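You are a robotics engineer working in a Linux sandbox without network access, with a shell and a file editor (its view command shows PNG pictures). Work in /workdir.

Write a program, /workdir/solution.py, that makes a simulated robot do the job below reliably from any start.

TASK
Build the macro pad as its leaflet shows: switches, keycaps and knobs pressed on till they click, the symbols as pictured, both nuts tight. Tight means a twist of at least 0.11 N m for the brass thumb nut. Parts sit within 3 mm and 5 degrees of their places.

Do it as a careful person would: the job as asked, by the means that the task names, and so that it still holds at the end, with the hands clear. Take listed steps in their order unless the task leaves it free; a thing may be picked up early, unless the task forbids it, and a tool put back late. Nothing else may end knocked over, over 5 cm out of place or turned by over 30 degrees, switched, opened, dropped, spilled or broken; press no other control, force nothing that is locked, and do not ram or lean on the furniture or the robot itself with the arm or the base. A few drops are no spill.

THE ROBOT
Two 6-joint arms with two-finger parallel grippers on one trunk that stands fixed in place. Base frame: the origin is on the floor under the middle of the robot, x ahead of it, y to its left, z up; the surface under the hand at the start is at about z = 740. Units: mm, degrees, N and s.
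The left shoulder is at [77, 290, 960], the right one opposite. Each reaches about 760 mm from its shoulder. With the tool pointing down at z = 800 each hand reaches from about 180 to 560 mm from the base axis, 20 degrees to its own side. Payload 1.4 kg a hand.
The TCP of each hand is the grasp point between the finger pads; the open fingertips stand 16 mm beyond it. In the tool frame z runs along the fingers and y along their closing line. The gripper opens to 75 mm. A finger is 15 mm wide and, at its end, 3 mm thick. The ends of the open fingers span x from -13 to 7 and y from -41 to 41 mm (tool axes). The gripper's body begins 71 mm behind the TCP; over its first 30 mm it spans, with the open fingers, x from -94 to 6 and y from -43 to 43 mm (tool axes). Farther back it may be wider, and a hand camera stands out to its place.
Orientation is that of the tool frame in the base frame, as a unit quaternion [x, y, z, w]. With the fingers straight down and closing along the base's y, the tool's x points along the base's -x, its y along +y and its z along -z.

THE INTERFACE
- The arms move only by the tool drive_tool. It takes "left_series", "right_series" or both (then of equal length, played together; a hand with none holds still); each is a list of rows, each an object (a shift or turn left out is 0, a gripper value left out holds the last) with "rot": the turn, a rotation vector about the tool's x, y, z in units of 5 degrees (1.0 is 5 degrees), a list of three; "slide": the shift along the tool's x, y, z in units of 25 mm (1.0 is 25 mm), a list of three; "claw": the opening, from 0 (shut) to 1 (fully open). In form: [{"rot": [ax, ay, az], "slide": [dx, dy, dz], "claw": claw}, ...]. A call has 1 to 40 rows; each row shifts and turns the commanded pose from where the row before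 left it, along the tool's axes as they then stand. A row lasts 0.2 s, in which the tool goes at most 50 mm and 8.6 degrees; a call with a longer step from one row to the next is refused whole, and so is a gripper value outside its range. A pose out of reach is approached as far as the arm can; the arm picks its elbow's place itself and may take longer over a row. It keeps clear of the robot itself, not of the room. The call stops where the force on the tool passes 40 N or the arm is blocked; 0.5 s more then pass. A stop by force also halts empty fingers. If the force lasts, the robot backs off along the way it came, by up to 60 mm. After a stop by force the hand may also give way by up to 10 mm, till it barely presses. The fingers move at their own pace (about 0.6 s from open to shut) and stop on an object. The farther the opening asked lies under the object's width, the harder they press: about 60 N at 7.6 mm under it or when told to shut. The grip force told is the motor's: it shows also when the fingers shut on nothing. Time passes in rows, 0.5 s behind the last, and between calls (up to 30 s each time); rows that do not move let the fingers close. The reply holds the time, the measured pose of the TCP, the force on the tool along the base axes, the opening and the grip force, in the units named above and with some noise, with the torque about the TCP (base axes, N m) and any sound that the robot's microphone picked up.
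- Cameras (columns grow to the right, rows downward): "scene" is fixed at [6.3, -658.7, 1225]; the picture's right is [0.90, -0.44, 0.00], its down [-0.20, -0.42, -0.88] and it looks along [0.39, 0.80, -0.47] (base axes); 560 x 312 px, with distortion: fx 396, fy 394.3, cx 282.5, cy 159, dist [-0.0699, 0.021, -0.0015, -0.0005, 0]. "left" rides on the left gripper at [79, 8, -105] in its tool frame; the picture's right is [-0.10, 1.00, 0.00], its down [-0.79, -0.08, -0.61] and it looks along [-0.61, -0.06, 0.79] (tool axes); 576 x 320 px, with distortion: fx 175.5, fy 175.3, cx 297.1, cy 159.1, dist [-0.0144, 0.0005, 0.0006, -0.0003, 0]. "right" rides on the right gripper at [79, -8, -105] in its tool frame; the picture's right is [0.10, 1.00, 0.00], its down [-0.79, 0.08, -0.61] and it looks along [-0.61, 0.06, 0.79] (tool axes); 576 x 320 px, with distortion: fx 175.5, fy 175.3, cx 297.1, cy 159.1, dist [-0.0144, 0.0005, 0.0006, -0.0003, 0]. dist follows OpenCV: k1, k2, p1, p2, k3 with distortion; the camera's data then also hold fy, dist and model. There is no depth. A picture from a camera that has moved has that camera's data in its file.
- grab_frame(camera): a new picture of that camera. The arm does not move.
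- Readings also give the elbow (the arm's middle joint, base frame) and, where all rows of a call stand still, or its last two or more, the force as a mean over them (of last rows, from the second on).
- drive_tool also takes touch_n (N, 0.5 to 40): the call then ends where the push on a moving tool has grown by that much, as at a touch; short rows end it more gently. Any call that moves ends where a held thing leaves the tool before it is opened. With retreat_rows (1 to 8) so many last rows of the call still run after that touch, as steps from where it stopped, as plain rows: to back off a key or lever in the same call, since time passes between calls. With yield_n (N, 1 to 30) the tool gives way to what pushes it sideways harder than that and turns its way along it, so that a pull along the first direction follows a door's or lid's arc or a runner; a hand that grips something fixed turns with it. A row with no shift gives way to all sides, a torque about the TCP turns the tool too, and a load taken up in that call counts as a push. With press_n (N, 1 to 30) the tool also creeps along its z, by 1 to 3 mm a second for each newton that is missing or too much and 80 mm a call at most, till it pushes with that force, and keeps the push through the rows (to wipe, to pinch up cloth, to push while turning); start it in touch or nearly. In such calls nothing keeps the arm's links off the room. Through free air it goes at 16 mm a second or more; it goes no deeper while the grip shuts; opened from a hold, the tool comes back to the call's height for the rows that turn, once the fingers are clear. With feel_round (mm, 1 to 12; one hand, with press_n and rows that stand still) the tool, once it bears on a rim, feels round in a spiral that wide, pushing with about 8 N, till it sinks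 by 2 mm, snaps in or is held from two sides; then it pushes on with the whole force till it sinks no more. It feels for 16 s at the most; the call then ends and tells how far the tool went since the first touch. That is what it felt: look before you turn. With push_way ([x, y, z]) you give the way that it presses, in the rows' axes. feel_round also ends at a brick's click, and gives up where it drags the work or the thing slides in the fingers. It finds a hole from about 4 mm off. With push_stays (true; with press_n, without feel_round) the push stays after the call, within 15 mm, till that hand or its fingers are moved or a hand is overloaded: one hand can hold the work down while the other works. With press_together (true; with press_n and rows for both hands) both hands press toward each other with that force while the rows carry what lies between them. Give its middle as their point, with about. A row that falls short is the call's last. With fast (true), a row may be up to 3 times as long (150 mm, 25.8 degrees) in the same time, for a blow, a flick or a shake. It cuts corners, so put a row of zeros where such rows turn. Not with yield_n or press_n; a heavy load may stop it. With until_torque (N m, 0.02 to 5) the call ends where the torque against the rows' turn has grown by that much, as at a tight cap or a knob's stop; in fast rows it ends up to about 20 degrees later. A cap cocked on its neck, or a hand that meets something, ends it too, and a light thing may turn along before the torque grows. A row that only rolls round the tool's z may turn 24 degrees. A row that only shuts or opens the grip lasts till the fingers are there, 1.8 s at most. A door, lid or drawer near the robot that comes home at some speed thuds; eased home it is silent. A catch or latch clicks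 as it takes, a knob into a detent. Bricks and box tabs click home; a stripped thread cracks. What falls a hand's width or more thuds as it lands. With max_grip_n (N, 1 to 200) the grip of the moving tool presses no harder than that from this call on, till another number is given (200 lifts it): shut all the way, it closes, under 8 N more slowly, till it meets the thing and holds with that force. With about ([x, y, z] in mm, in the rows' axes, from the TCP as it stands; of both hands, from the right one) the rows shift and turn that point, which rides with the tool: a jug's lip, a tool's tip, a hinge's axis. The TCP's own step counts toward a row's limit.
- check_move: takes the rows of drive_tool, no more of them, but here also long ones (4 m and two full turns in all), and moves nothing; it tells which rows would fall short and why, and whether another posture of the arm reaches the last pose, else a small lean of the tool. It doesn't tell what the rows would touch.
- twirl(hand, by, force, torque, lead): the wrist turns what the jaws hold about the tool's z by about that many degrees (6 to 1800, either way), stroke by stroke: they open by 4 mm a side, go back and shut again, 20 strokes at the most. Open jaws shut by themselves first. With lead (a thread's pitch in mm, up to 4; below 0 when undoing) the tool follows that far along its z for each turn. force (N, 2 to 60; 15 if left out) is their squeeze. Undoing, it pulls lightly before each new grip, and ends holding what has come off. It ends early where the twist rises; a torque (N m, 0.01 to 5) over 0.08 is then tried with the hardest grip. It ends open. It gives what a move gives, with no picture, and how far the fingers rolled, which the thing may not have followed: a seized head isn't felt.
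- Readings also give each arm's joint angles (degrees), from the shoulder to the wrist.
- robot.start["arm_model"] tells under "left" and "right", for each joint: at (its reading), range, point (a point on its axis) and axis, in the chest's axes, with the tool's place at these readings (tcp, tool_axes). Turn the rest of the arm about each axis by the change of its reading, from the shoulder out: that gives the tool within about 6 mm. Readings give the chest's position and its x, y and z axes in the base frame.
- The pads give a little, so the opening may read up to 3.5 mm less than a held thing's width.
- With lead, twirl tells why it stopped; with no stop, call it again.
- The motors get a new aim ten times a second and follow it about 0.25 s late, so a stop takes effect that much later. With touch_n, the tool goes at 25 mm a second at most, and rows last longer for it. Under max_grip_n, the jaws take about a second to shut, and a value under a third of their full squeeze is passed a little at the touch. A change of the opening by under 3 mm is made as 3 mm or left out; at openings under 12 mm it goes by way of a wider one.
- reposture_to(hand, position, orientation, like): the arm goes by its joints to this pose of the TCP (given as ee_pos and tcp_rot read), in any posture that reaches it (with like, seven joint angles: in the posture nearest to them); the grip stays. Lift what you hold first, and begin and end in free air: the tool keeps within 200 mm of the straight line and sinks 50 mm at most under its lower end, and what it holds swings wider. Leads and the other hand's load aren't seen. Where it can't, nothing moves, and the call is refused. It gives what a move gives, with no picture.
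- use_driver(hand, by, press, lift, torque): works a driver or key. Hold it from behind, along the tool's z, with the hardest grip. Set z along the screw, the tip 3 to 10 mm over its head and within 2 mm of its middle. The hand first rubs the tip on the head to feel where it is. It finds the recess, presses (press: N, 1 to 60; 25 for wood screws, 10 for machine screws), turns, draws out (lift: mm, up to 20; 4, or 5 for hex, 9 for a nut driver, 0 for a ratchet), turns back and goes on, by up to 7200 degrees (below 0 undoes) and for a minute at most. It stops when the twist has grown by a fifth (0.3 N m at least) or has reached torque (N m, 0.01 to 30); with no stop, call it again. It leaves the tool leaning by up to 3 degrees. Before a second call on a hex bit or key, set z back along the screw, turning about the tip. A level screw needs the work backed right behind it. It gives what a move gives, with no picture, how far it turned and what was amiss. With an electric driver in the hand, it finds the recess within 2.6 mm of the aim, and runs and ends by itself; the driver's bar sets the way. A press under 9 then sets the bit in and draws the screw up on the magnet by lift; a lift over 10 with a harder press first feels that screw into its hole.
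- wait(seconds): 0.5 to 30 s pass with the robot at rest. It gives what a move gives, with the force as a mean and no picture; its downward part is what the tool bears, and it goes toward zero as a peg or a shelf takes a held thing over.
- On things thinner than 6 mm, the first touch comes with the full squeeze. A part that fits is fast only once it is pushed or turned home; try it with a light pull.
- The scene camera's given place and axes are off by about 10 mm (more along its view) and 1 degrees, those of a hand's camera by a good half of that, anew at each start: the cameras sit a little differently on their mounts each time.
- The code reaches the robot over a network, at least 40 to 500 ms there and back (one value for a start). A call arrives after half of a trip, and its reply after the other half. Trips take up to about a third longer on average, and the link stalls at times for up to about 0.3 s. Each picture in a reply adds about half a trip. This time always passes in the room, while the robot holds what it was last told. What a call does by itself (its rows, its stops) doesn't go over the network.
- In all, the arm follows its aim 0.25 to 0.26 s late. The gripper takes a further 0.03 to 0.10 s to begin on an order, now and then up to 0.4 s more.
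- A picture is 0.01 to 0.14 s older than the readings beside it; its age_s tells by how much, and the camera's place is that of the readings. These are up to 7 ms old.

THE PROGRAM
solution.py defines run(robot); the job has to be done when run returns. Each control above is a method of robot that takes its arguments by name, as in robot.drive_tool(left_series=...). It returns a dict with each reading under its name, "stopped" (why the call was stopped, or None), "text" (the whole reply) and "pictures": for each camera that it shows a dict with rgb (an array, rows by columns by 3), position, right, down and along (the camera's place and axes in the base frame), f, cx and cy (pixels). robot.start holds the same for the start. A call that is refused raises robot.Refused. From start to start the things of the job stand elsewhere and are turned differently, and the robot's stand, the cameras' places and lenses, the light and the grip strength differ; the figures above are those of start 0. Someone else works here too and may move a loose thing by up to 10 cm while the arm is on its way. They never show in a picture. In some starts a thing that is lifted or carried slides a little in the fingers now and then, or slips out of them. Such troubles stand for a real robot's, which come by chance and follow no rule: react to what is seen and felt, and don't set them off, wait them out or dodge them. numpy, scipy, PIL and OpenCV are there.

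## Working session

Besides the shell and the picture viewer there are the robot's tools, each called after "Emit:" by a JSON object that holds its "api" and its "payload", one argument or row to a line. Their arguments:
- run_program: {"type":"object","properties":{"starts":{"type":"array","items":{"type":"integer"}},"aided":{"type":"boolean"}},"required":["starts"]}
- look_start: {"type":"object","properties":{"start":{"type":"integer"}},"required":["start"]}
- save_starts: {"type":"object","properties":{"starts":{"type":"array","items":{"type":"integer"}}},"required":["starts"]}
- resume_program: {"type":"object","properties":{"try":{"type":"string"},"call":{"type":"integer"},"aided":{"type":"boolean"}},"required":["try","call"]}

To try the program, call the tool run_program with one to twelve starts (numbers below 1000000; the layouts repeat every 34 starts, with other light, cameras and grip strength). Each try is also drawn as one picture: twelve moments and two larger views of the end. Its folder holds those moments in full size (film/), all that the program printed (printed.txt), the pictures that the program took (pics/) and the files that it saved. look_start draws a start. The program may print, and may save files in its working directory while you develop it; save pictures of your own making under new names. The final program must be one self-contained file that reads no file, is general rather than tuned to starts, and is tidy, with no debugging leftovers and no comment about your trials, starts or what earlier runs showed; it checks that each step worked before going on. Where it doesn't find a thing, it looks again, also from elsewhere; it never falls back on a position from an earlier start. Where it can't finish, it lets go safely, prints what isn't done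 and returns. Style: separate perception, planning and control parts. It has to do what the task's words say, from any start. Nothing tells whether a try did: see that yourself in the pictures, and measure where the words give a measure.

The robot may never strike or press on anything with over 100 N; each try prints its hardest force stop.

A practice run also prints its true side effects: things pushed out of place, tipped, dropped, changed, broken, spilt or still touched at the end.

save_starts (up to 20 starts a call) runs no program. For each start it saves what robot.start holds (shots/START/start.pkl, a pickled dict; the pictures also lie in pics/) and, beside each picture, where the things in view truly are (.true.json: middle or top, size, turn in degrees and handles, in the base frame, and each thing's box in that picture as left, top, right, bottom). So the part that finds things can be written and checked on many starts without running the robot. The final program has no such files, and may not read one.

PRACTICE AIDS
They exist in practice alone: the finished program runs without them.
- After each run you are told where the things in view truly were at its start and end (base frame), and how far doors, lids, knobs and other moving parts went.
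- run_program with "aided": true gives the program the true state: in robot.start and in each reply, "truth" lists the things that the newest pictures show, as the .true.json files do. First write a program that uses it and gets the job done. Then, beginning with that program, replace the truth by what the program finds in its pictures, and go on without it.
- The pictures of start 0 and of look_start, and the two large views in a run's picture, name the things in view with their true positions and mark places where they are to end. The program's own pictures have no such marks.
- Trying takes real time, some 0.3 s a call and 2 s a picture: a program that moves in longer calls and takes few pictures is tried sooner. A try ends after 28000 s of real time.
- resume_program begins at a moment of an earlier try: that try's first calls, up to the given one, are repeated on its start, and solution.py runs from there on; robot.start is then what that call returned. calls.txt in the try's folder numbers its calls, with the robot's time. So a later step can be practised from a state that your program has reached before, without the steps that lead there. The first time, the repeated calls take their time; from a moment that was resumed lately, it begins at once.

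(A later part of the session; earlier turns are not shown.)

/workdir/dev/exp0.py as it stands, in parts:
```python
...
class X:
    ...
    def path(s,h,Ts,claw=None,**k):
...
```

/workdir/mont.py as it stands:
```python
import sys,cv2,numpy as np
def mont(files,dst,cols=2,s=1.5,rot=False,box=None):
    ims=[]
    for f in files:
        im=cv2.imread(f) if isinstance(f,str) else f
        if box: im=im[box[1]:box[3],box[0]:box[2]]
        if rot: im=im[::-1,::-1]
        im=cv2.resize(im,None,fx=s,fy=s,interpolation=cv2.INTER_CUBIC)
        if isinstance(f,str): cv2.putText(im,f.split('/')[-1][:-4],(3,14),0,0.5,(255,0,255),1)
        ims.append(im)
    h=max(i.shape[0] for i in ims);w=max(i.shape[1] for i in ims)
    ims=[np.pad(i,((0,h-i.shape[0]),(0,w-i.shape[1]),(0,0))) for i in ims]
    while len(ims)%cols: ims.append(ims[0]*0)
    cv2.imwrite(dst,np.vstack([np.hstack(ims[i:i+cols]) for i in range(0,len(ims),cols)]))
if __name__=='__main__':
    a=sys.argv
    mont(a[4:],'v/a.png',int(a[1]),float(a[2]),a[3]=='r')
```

View /workdir/v/a.png

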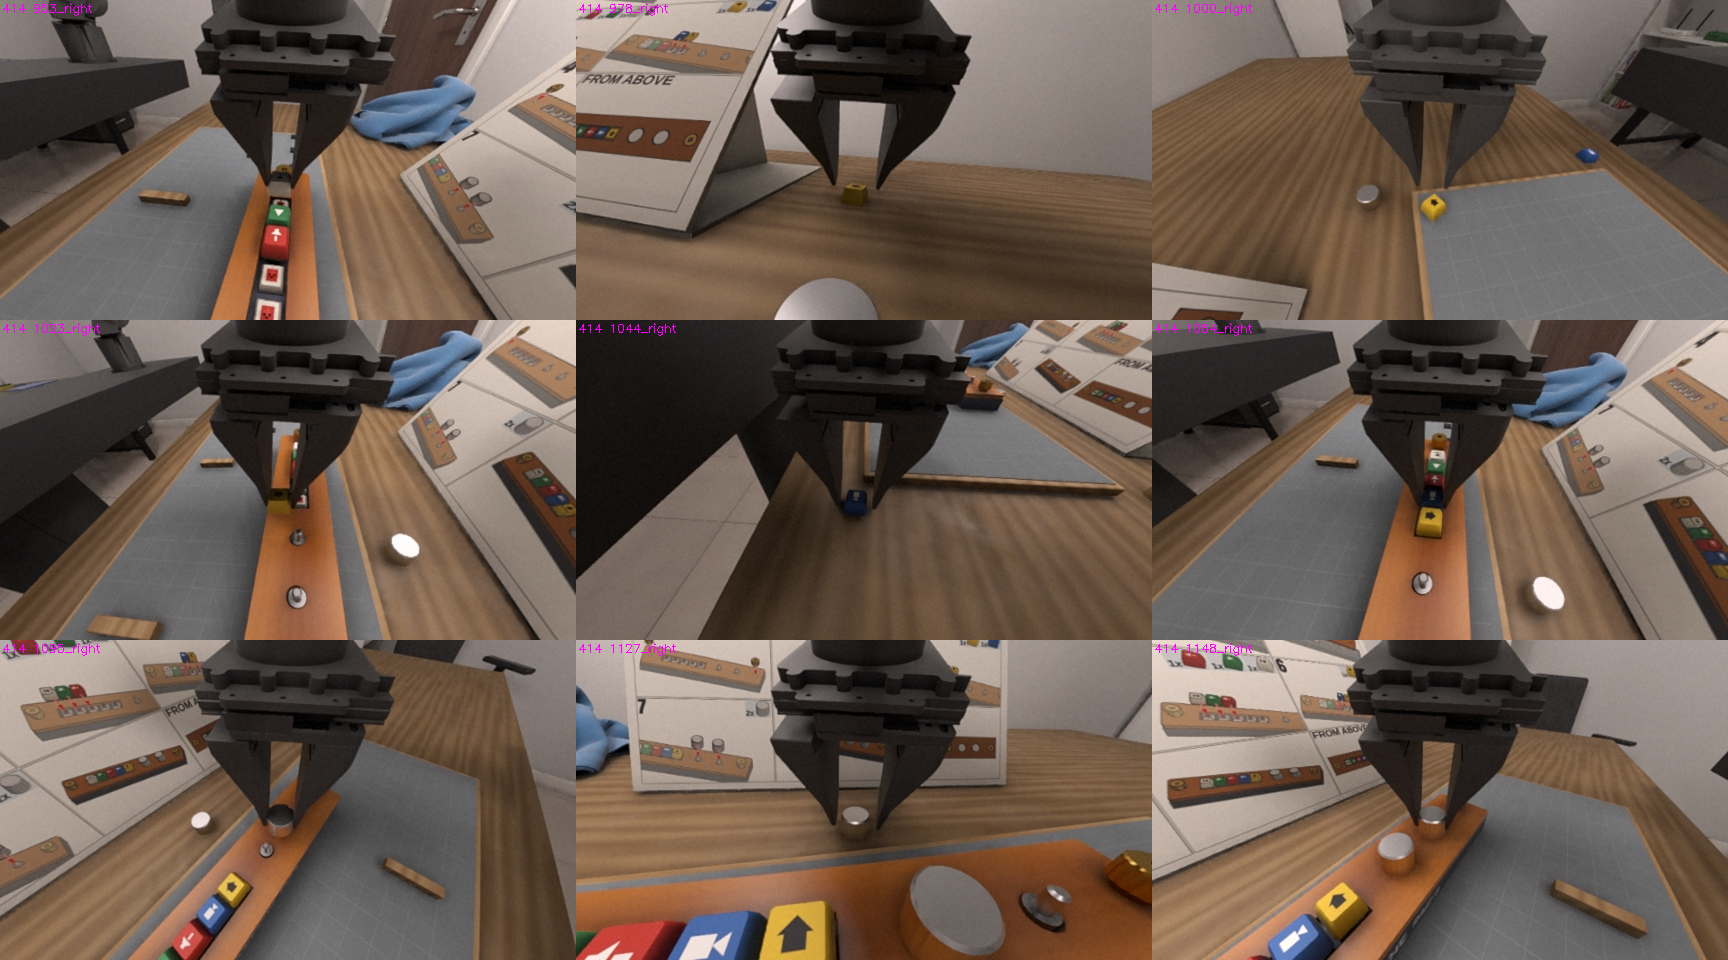

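View /workdir/v/b.png

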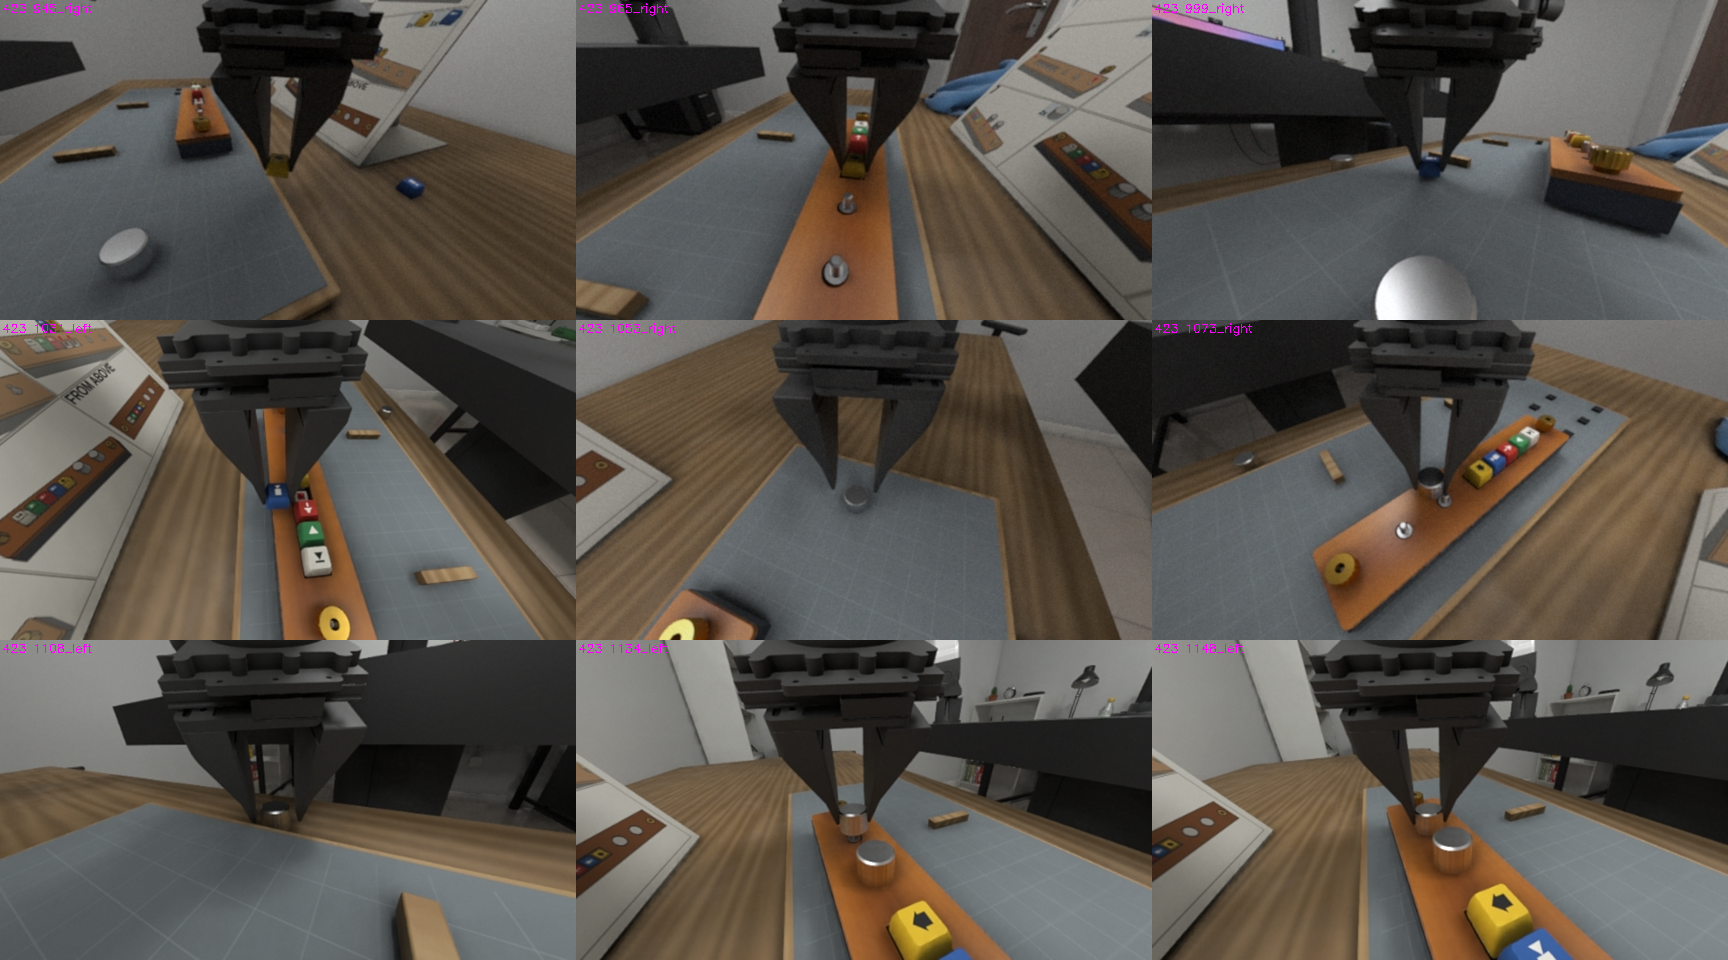

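```bash
cd /workdir; export OMP_NUM_THREADS=1 OPENBLAS_NUM_THREADS=1
cat > /tmp/zoom.py <<'E'
import sys,glob,os,cv2,numpy as np
sys.path.insert(0,'/workdir')
from mont import mont
def crop(s,name,cx,cy,w=160,h=110,k=4):
    im=cv2.imread(f'/workdir/runs/063_start{s}/pics/{name}.png')[::-1,::-1]
    x0=int(np.clip(cx-w/2,0,576-w));y0=int(np.clip(cy-h/2,0,320-h))
    im=cv2.resize(im[y0:y0+h,x0:x0+w],None,fx=k,fy=k,interpolation=cv2.INTER_CUBIC)
    cv2.putText(im,f'{s} {name}',(2,14),0,.5,(255,0,255),1);return im
ims=[crop(414,'1064_right',285,160),crop(420,'1304_right',135,175),crop(423,'1073_right',355,135),crop(423,'1031_left',310,210),crop(414,'1148_right',120,135),crop(420,'1299_right',135,150)]
mont(ims,'/workdir/v/a.png',3,1)
E
python /tmp/zoom.py
```

```text
(no output)
```

View /workdir/v/a.png

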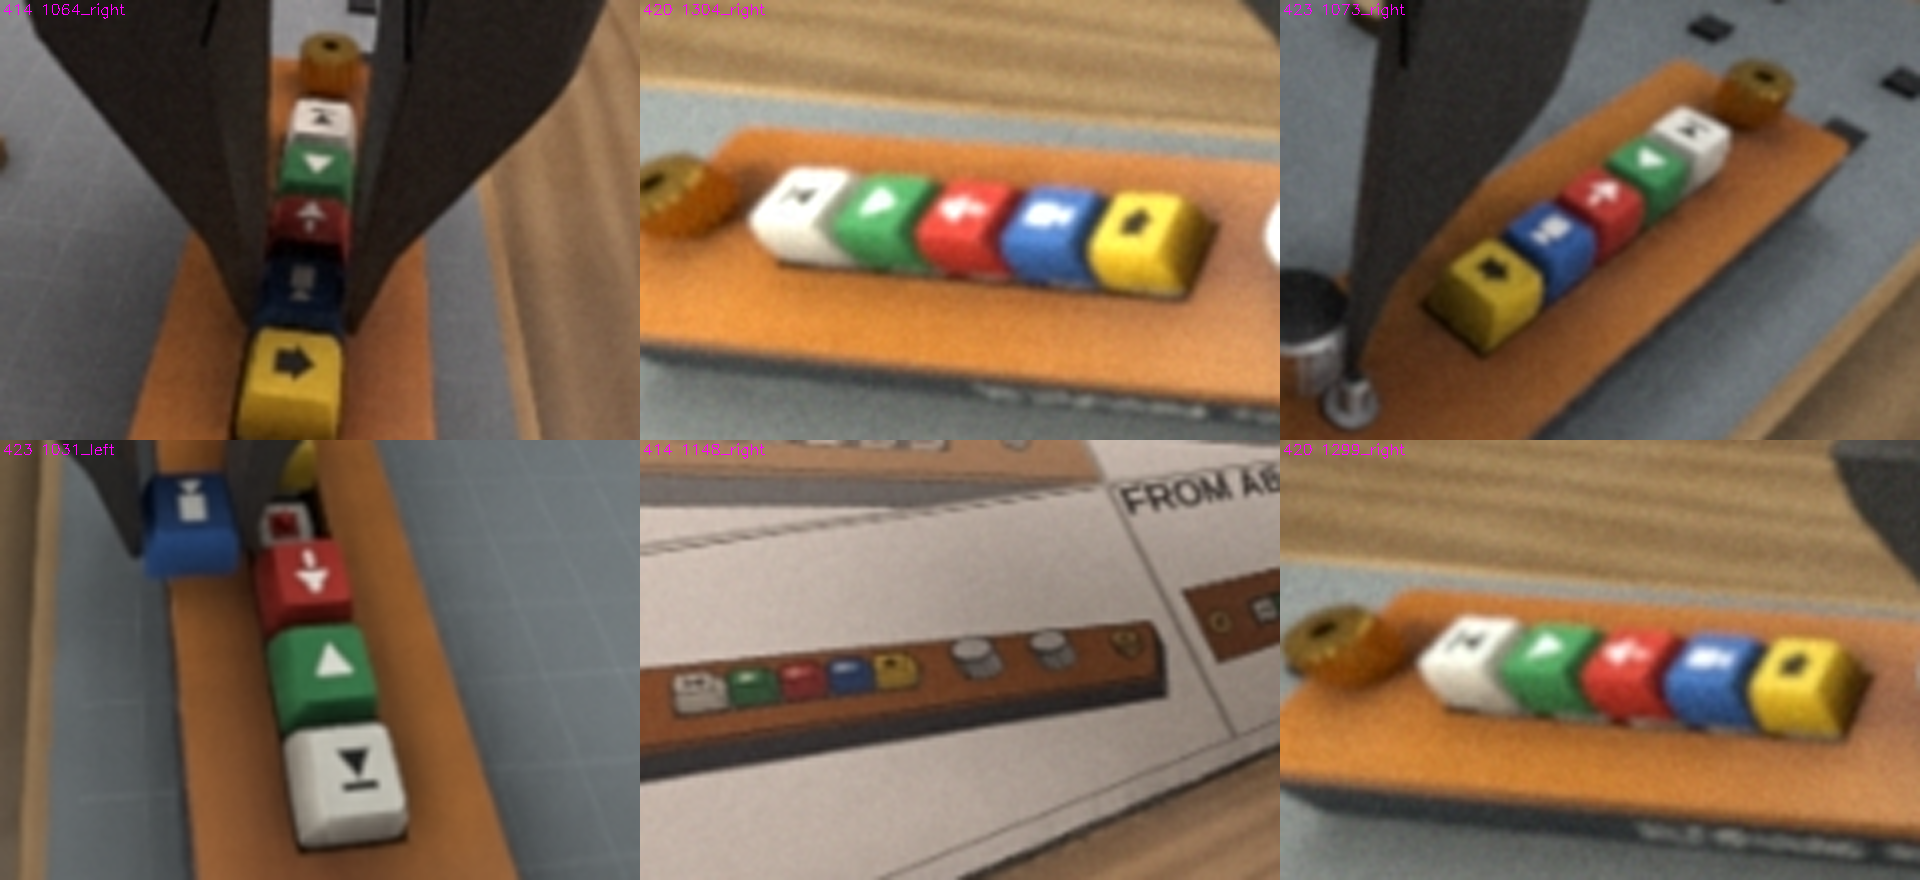

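```bash
cd /workdir; grep -n -i "torque\|twirl\|TIGHT" solution.py | head -50; echo; grep -n -i -E "open\(|pickle|imread|imwrite|truth|debug|TODO|start [0-9]|trial|earlier run" solution.py | head; grep -n "print(" solution.py
```

```text
2019:    def load(self, force, point, torque=(0, 0, 0)):
2020:        """The change of aim with which the hand pushes with this force (N) and torque (N m) at a point."""
2022:        return J.T @ np.r_[np.asarray(force) / 1000, torque] / self.STIFFNESS
2815:class Tightening(CaseWork):
2816:    """Screws a nut down stroke by stroke, and tightens it."""
2838:        """Turns the nut once: firmly if it is seen to be down or is due to be, else lightly. Tells if it was tight."""
2846:        stopped = self.swing(self.yaws[1:], until_torque=self.TWIST)
2848:        return down and "torque" in (stopped or "")
2854:    def tighten(self):
2867:        raise Trouble("the nut does not get tight")
3020:            self.tighten(seat, height)
3041:    def tighten(self, seat, height):
3046:        Tightening(cell, arm, seat, height, lean, yaws).tighten()

659:        """Finds the best match within the priors, from far off, by ever narrower random trials."""
671:            trials = mean + random.standard_normal((500, len(mean))) @ root.T
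672:            index = np.rint(((trials - self.x) @ J.T - offsets[0]) / self.STEP).astype(int)
673:            total = soft[np.arange(len(J)), np.clip(index, 0, len(offsets) - 1)].sum(1) - 0.5 * (trials ** 2).sum(1)
674:            best = trials[np.argsort(-total)[:40]]
905:        trials = (judge(x + stride * step) for stride in (2.5, 1))
906:        better = next((trial for trial in trials if trial[0] > gain), None)
1275:        trials = best + step * grid
1276:        axes = Rotation.from_euler("ZY", np.c_[trials[:, 2], 0 * trials[:, 2] + LEAFLET_LEAN], degrees=True).as_matrix()
1277:        feet = np.c_[trials[:, :2], 0 * trials[:, 2] + TABLE_Z][:, None]
3096:                print(f"trying again: {trouble}")
3110:        print("not done: " + ", ".join(name for name, _ in steps) if steps else "the macro pad is built")
```

```bash
cd /workdir; sed -n 2810,2870p solution.py; echo ...; sed -n 3075,3121p solution.py; cmp solution.py runs/063_start423/solution.py && echo "same as the file that was tried"
```

```text
            cell.framed, frame.pose, frame.lost = False, seen.pose, True
            cell.update_case()
            raise Trouble("the frame does not lie flat on the case")


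class Tightening(CaseWork):
    """Screws a nut down stroke by stroke, and tightens it."""
    PITCH, OPENING = 0.7, 26.0
    LIGHT_N, FIRM_N, TWIST = 15.0, 38.0, 0.2

    def __init__(self, cell, arm, seat, height, lean, yaws):
        super().__init__(cell, arm)
        self.seat, self.height, self.lean, self.yaws = seat, height, lean, yaws

    def tool(self, yaw):
        return nut_tool(self.seat.at(self.height)[:3, 3], yaw, self.lean)

    def swing(self, yaws, opening=None, **options):
        return self.arm.follow(self.arm.model.joints(np.array([self.tool(yaw) for yaw in yaws])), opening, **options)

    def see(self, picture):
        T = self.seat.at(self.height)
        gain, T = fit_part([Patch(picture, T[:3, 3])], NUT, T, np.c_[0.4 * np.eye(3), np.zeros((3, 3))],
                           np.array([0.5, 0.5, 4.0]))
        if gain > 60:
            self.height = np.clip(T[2, 3] - self.seat.at(0)[2, 3], self.seat.home, self.seat.mouth)

    def stroke(self, due):
        """Turns the nut once: firmly if it is seen to be down or is due to be, else lightly. Tells if it was tight."""
        arm = self.arm
        self.cell.doubt_case(1.5)
        self.align(lambda: self.tool(self.yaws[0]), 1.5, 1.2, rounds=1, see=self.see)
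        down = self.height < self.seat.home + (2.5 if due else 1.2)
        arm.fingers(0, 1, max_grip_n=self.FIRM_N if down else self.LIGHT_N)
        if abs(arm.opening - NUT.width) > 3:
            raise Trouble("the nut does not lie well in the fingers")
        stopped = self.swing(self.yaws[1:], until_torque=self.TWIST)
        arm.fingers(self.OPENING, 2)
        return down and "torque" in (stopped or "")

    def swing_back(self):
        misses = [np.linalg.norm(self.arm.error(self.tool(yaw))[3:]) for yaw in self.yaws]
        self.swing(self.yaws[np.argmin(misses)::-1])

    def tighten(self):
        """Turns till the nut is seen on the frame and its twist has stopped two strokes in a row."""
        arm, seat = self.arm, self.seat
        arm.travel(arm.within_reach(raised(self.tool(self.yaws[0]), HOVER)), self.OPENING)
        self.align(lambda: raised(self.tool(self.yaws[0]), HOVER), 2.0, 4.0, rounds=1)
        arm.slide(self.tool(self.yaws[0]), 4)
        needed, stops = (self.height - seat.home) / (self.PITCH * np.ptp(self.yaws) / 360), 0
        for count in range(int(1.5 * needed) + 8):
            stops = stops + 1 if self.stroke(stops or count >= needed) else 0
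            if stops == 2:
                arm.rise(2 * HOVER)
                return
            self.swing_back()
        raise Trouble("the nut does not get tight")


# =============================================================================
...
                Handling(cell, arm).put_frame_back()
            elif arm.held:
                tool = free_spot(arm, cell.solids(arm.held))
                part, part.pose = arm.held, tool @ arm.hold
                Handling(cell, arm).put_down(part, tool, arm.opening + 4)
                part.lost = True

    def persist(self, step):
        """Repeats a step till it is done, with a limit on the failures. Tells whether it was done."""
        self.failures = self.regrasps = 0
        for arm in self.cell.arms:
            arm.mishaps = []
        mishap = False
        for _ in range(48):
            try:
                if mishap:
                    self.free_hands()
                    mishap = False
                if step():
                    return True
            except (Trouble, self.robot.Refused, *self.FAILED_FITS) as trouble:
                print(f"trying again: {trouble}")
                for arm in self.cell.arms:
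                    if not isinstance(trouble, Missing):
                        arm.mishaps.append(arm.tool)
                self.failures, mishap = self.failures + 1, True
                if self.failures > 15:
                    break
        return False

    def run(self):
        steps = self.steps()
        while steps and self.persist(steps[0][1]):
            steps.pop(0)
        self.persist(self.withdraw)
        print("not done: " + ", ".join(name for name, _ in steps) if steps else "the macro pad is built")

    def withdraw(self):
        self.free_hands()
        for arm in self.cell.arms:
            arm.park()
        return True


def run(robot):
    cv2.setNumThreads(1)
    Job(robot).run()
same as the file that was tried
```

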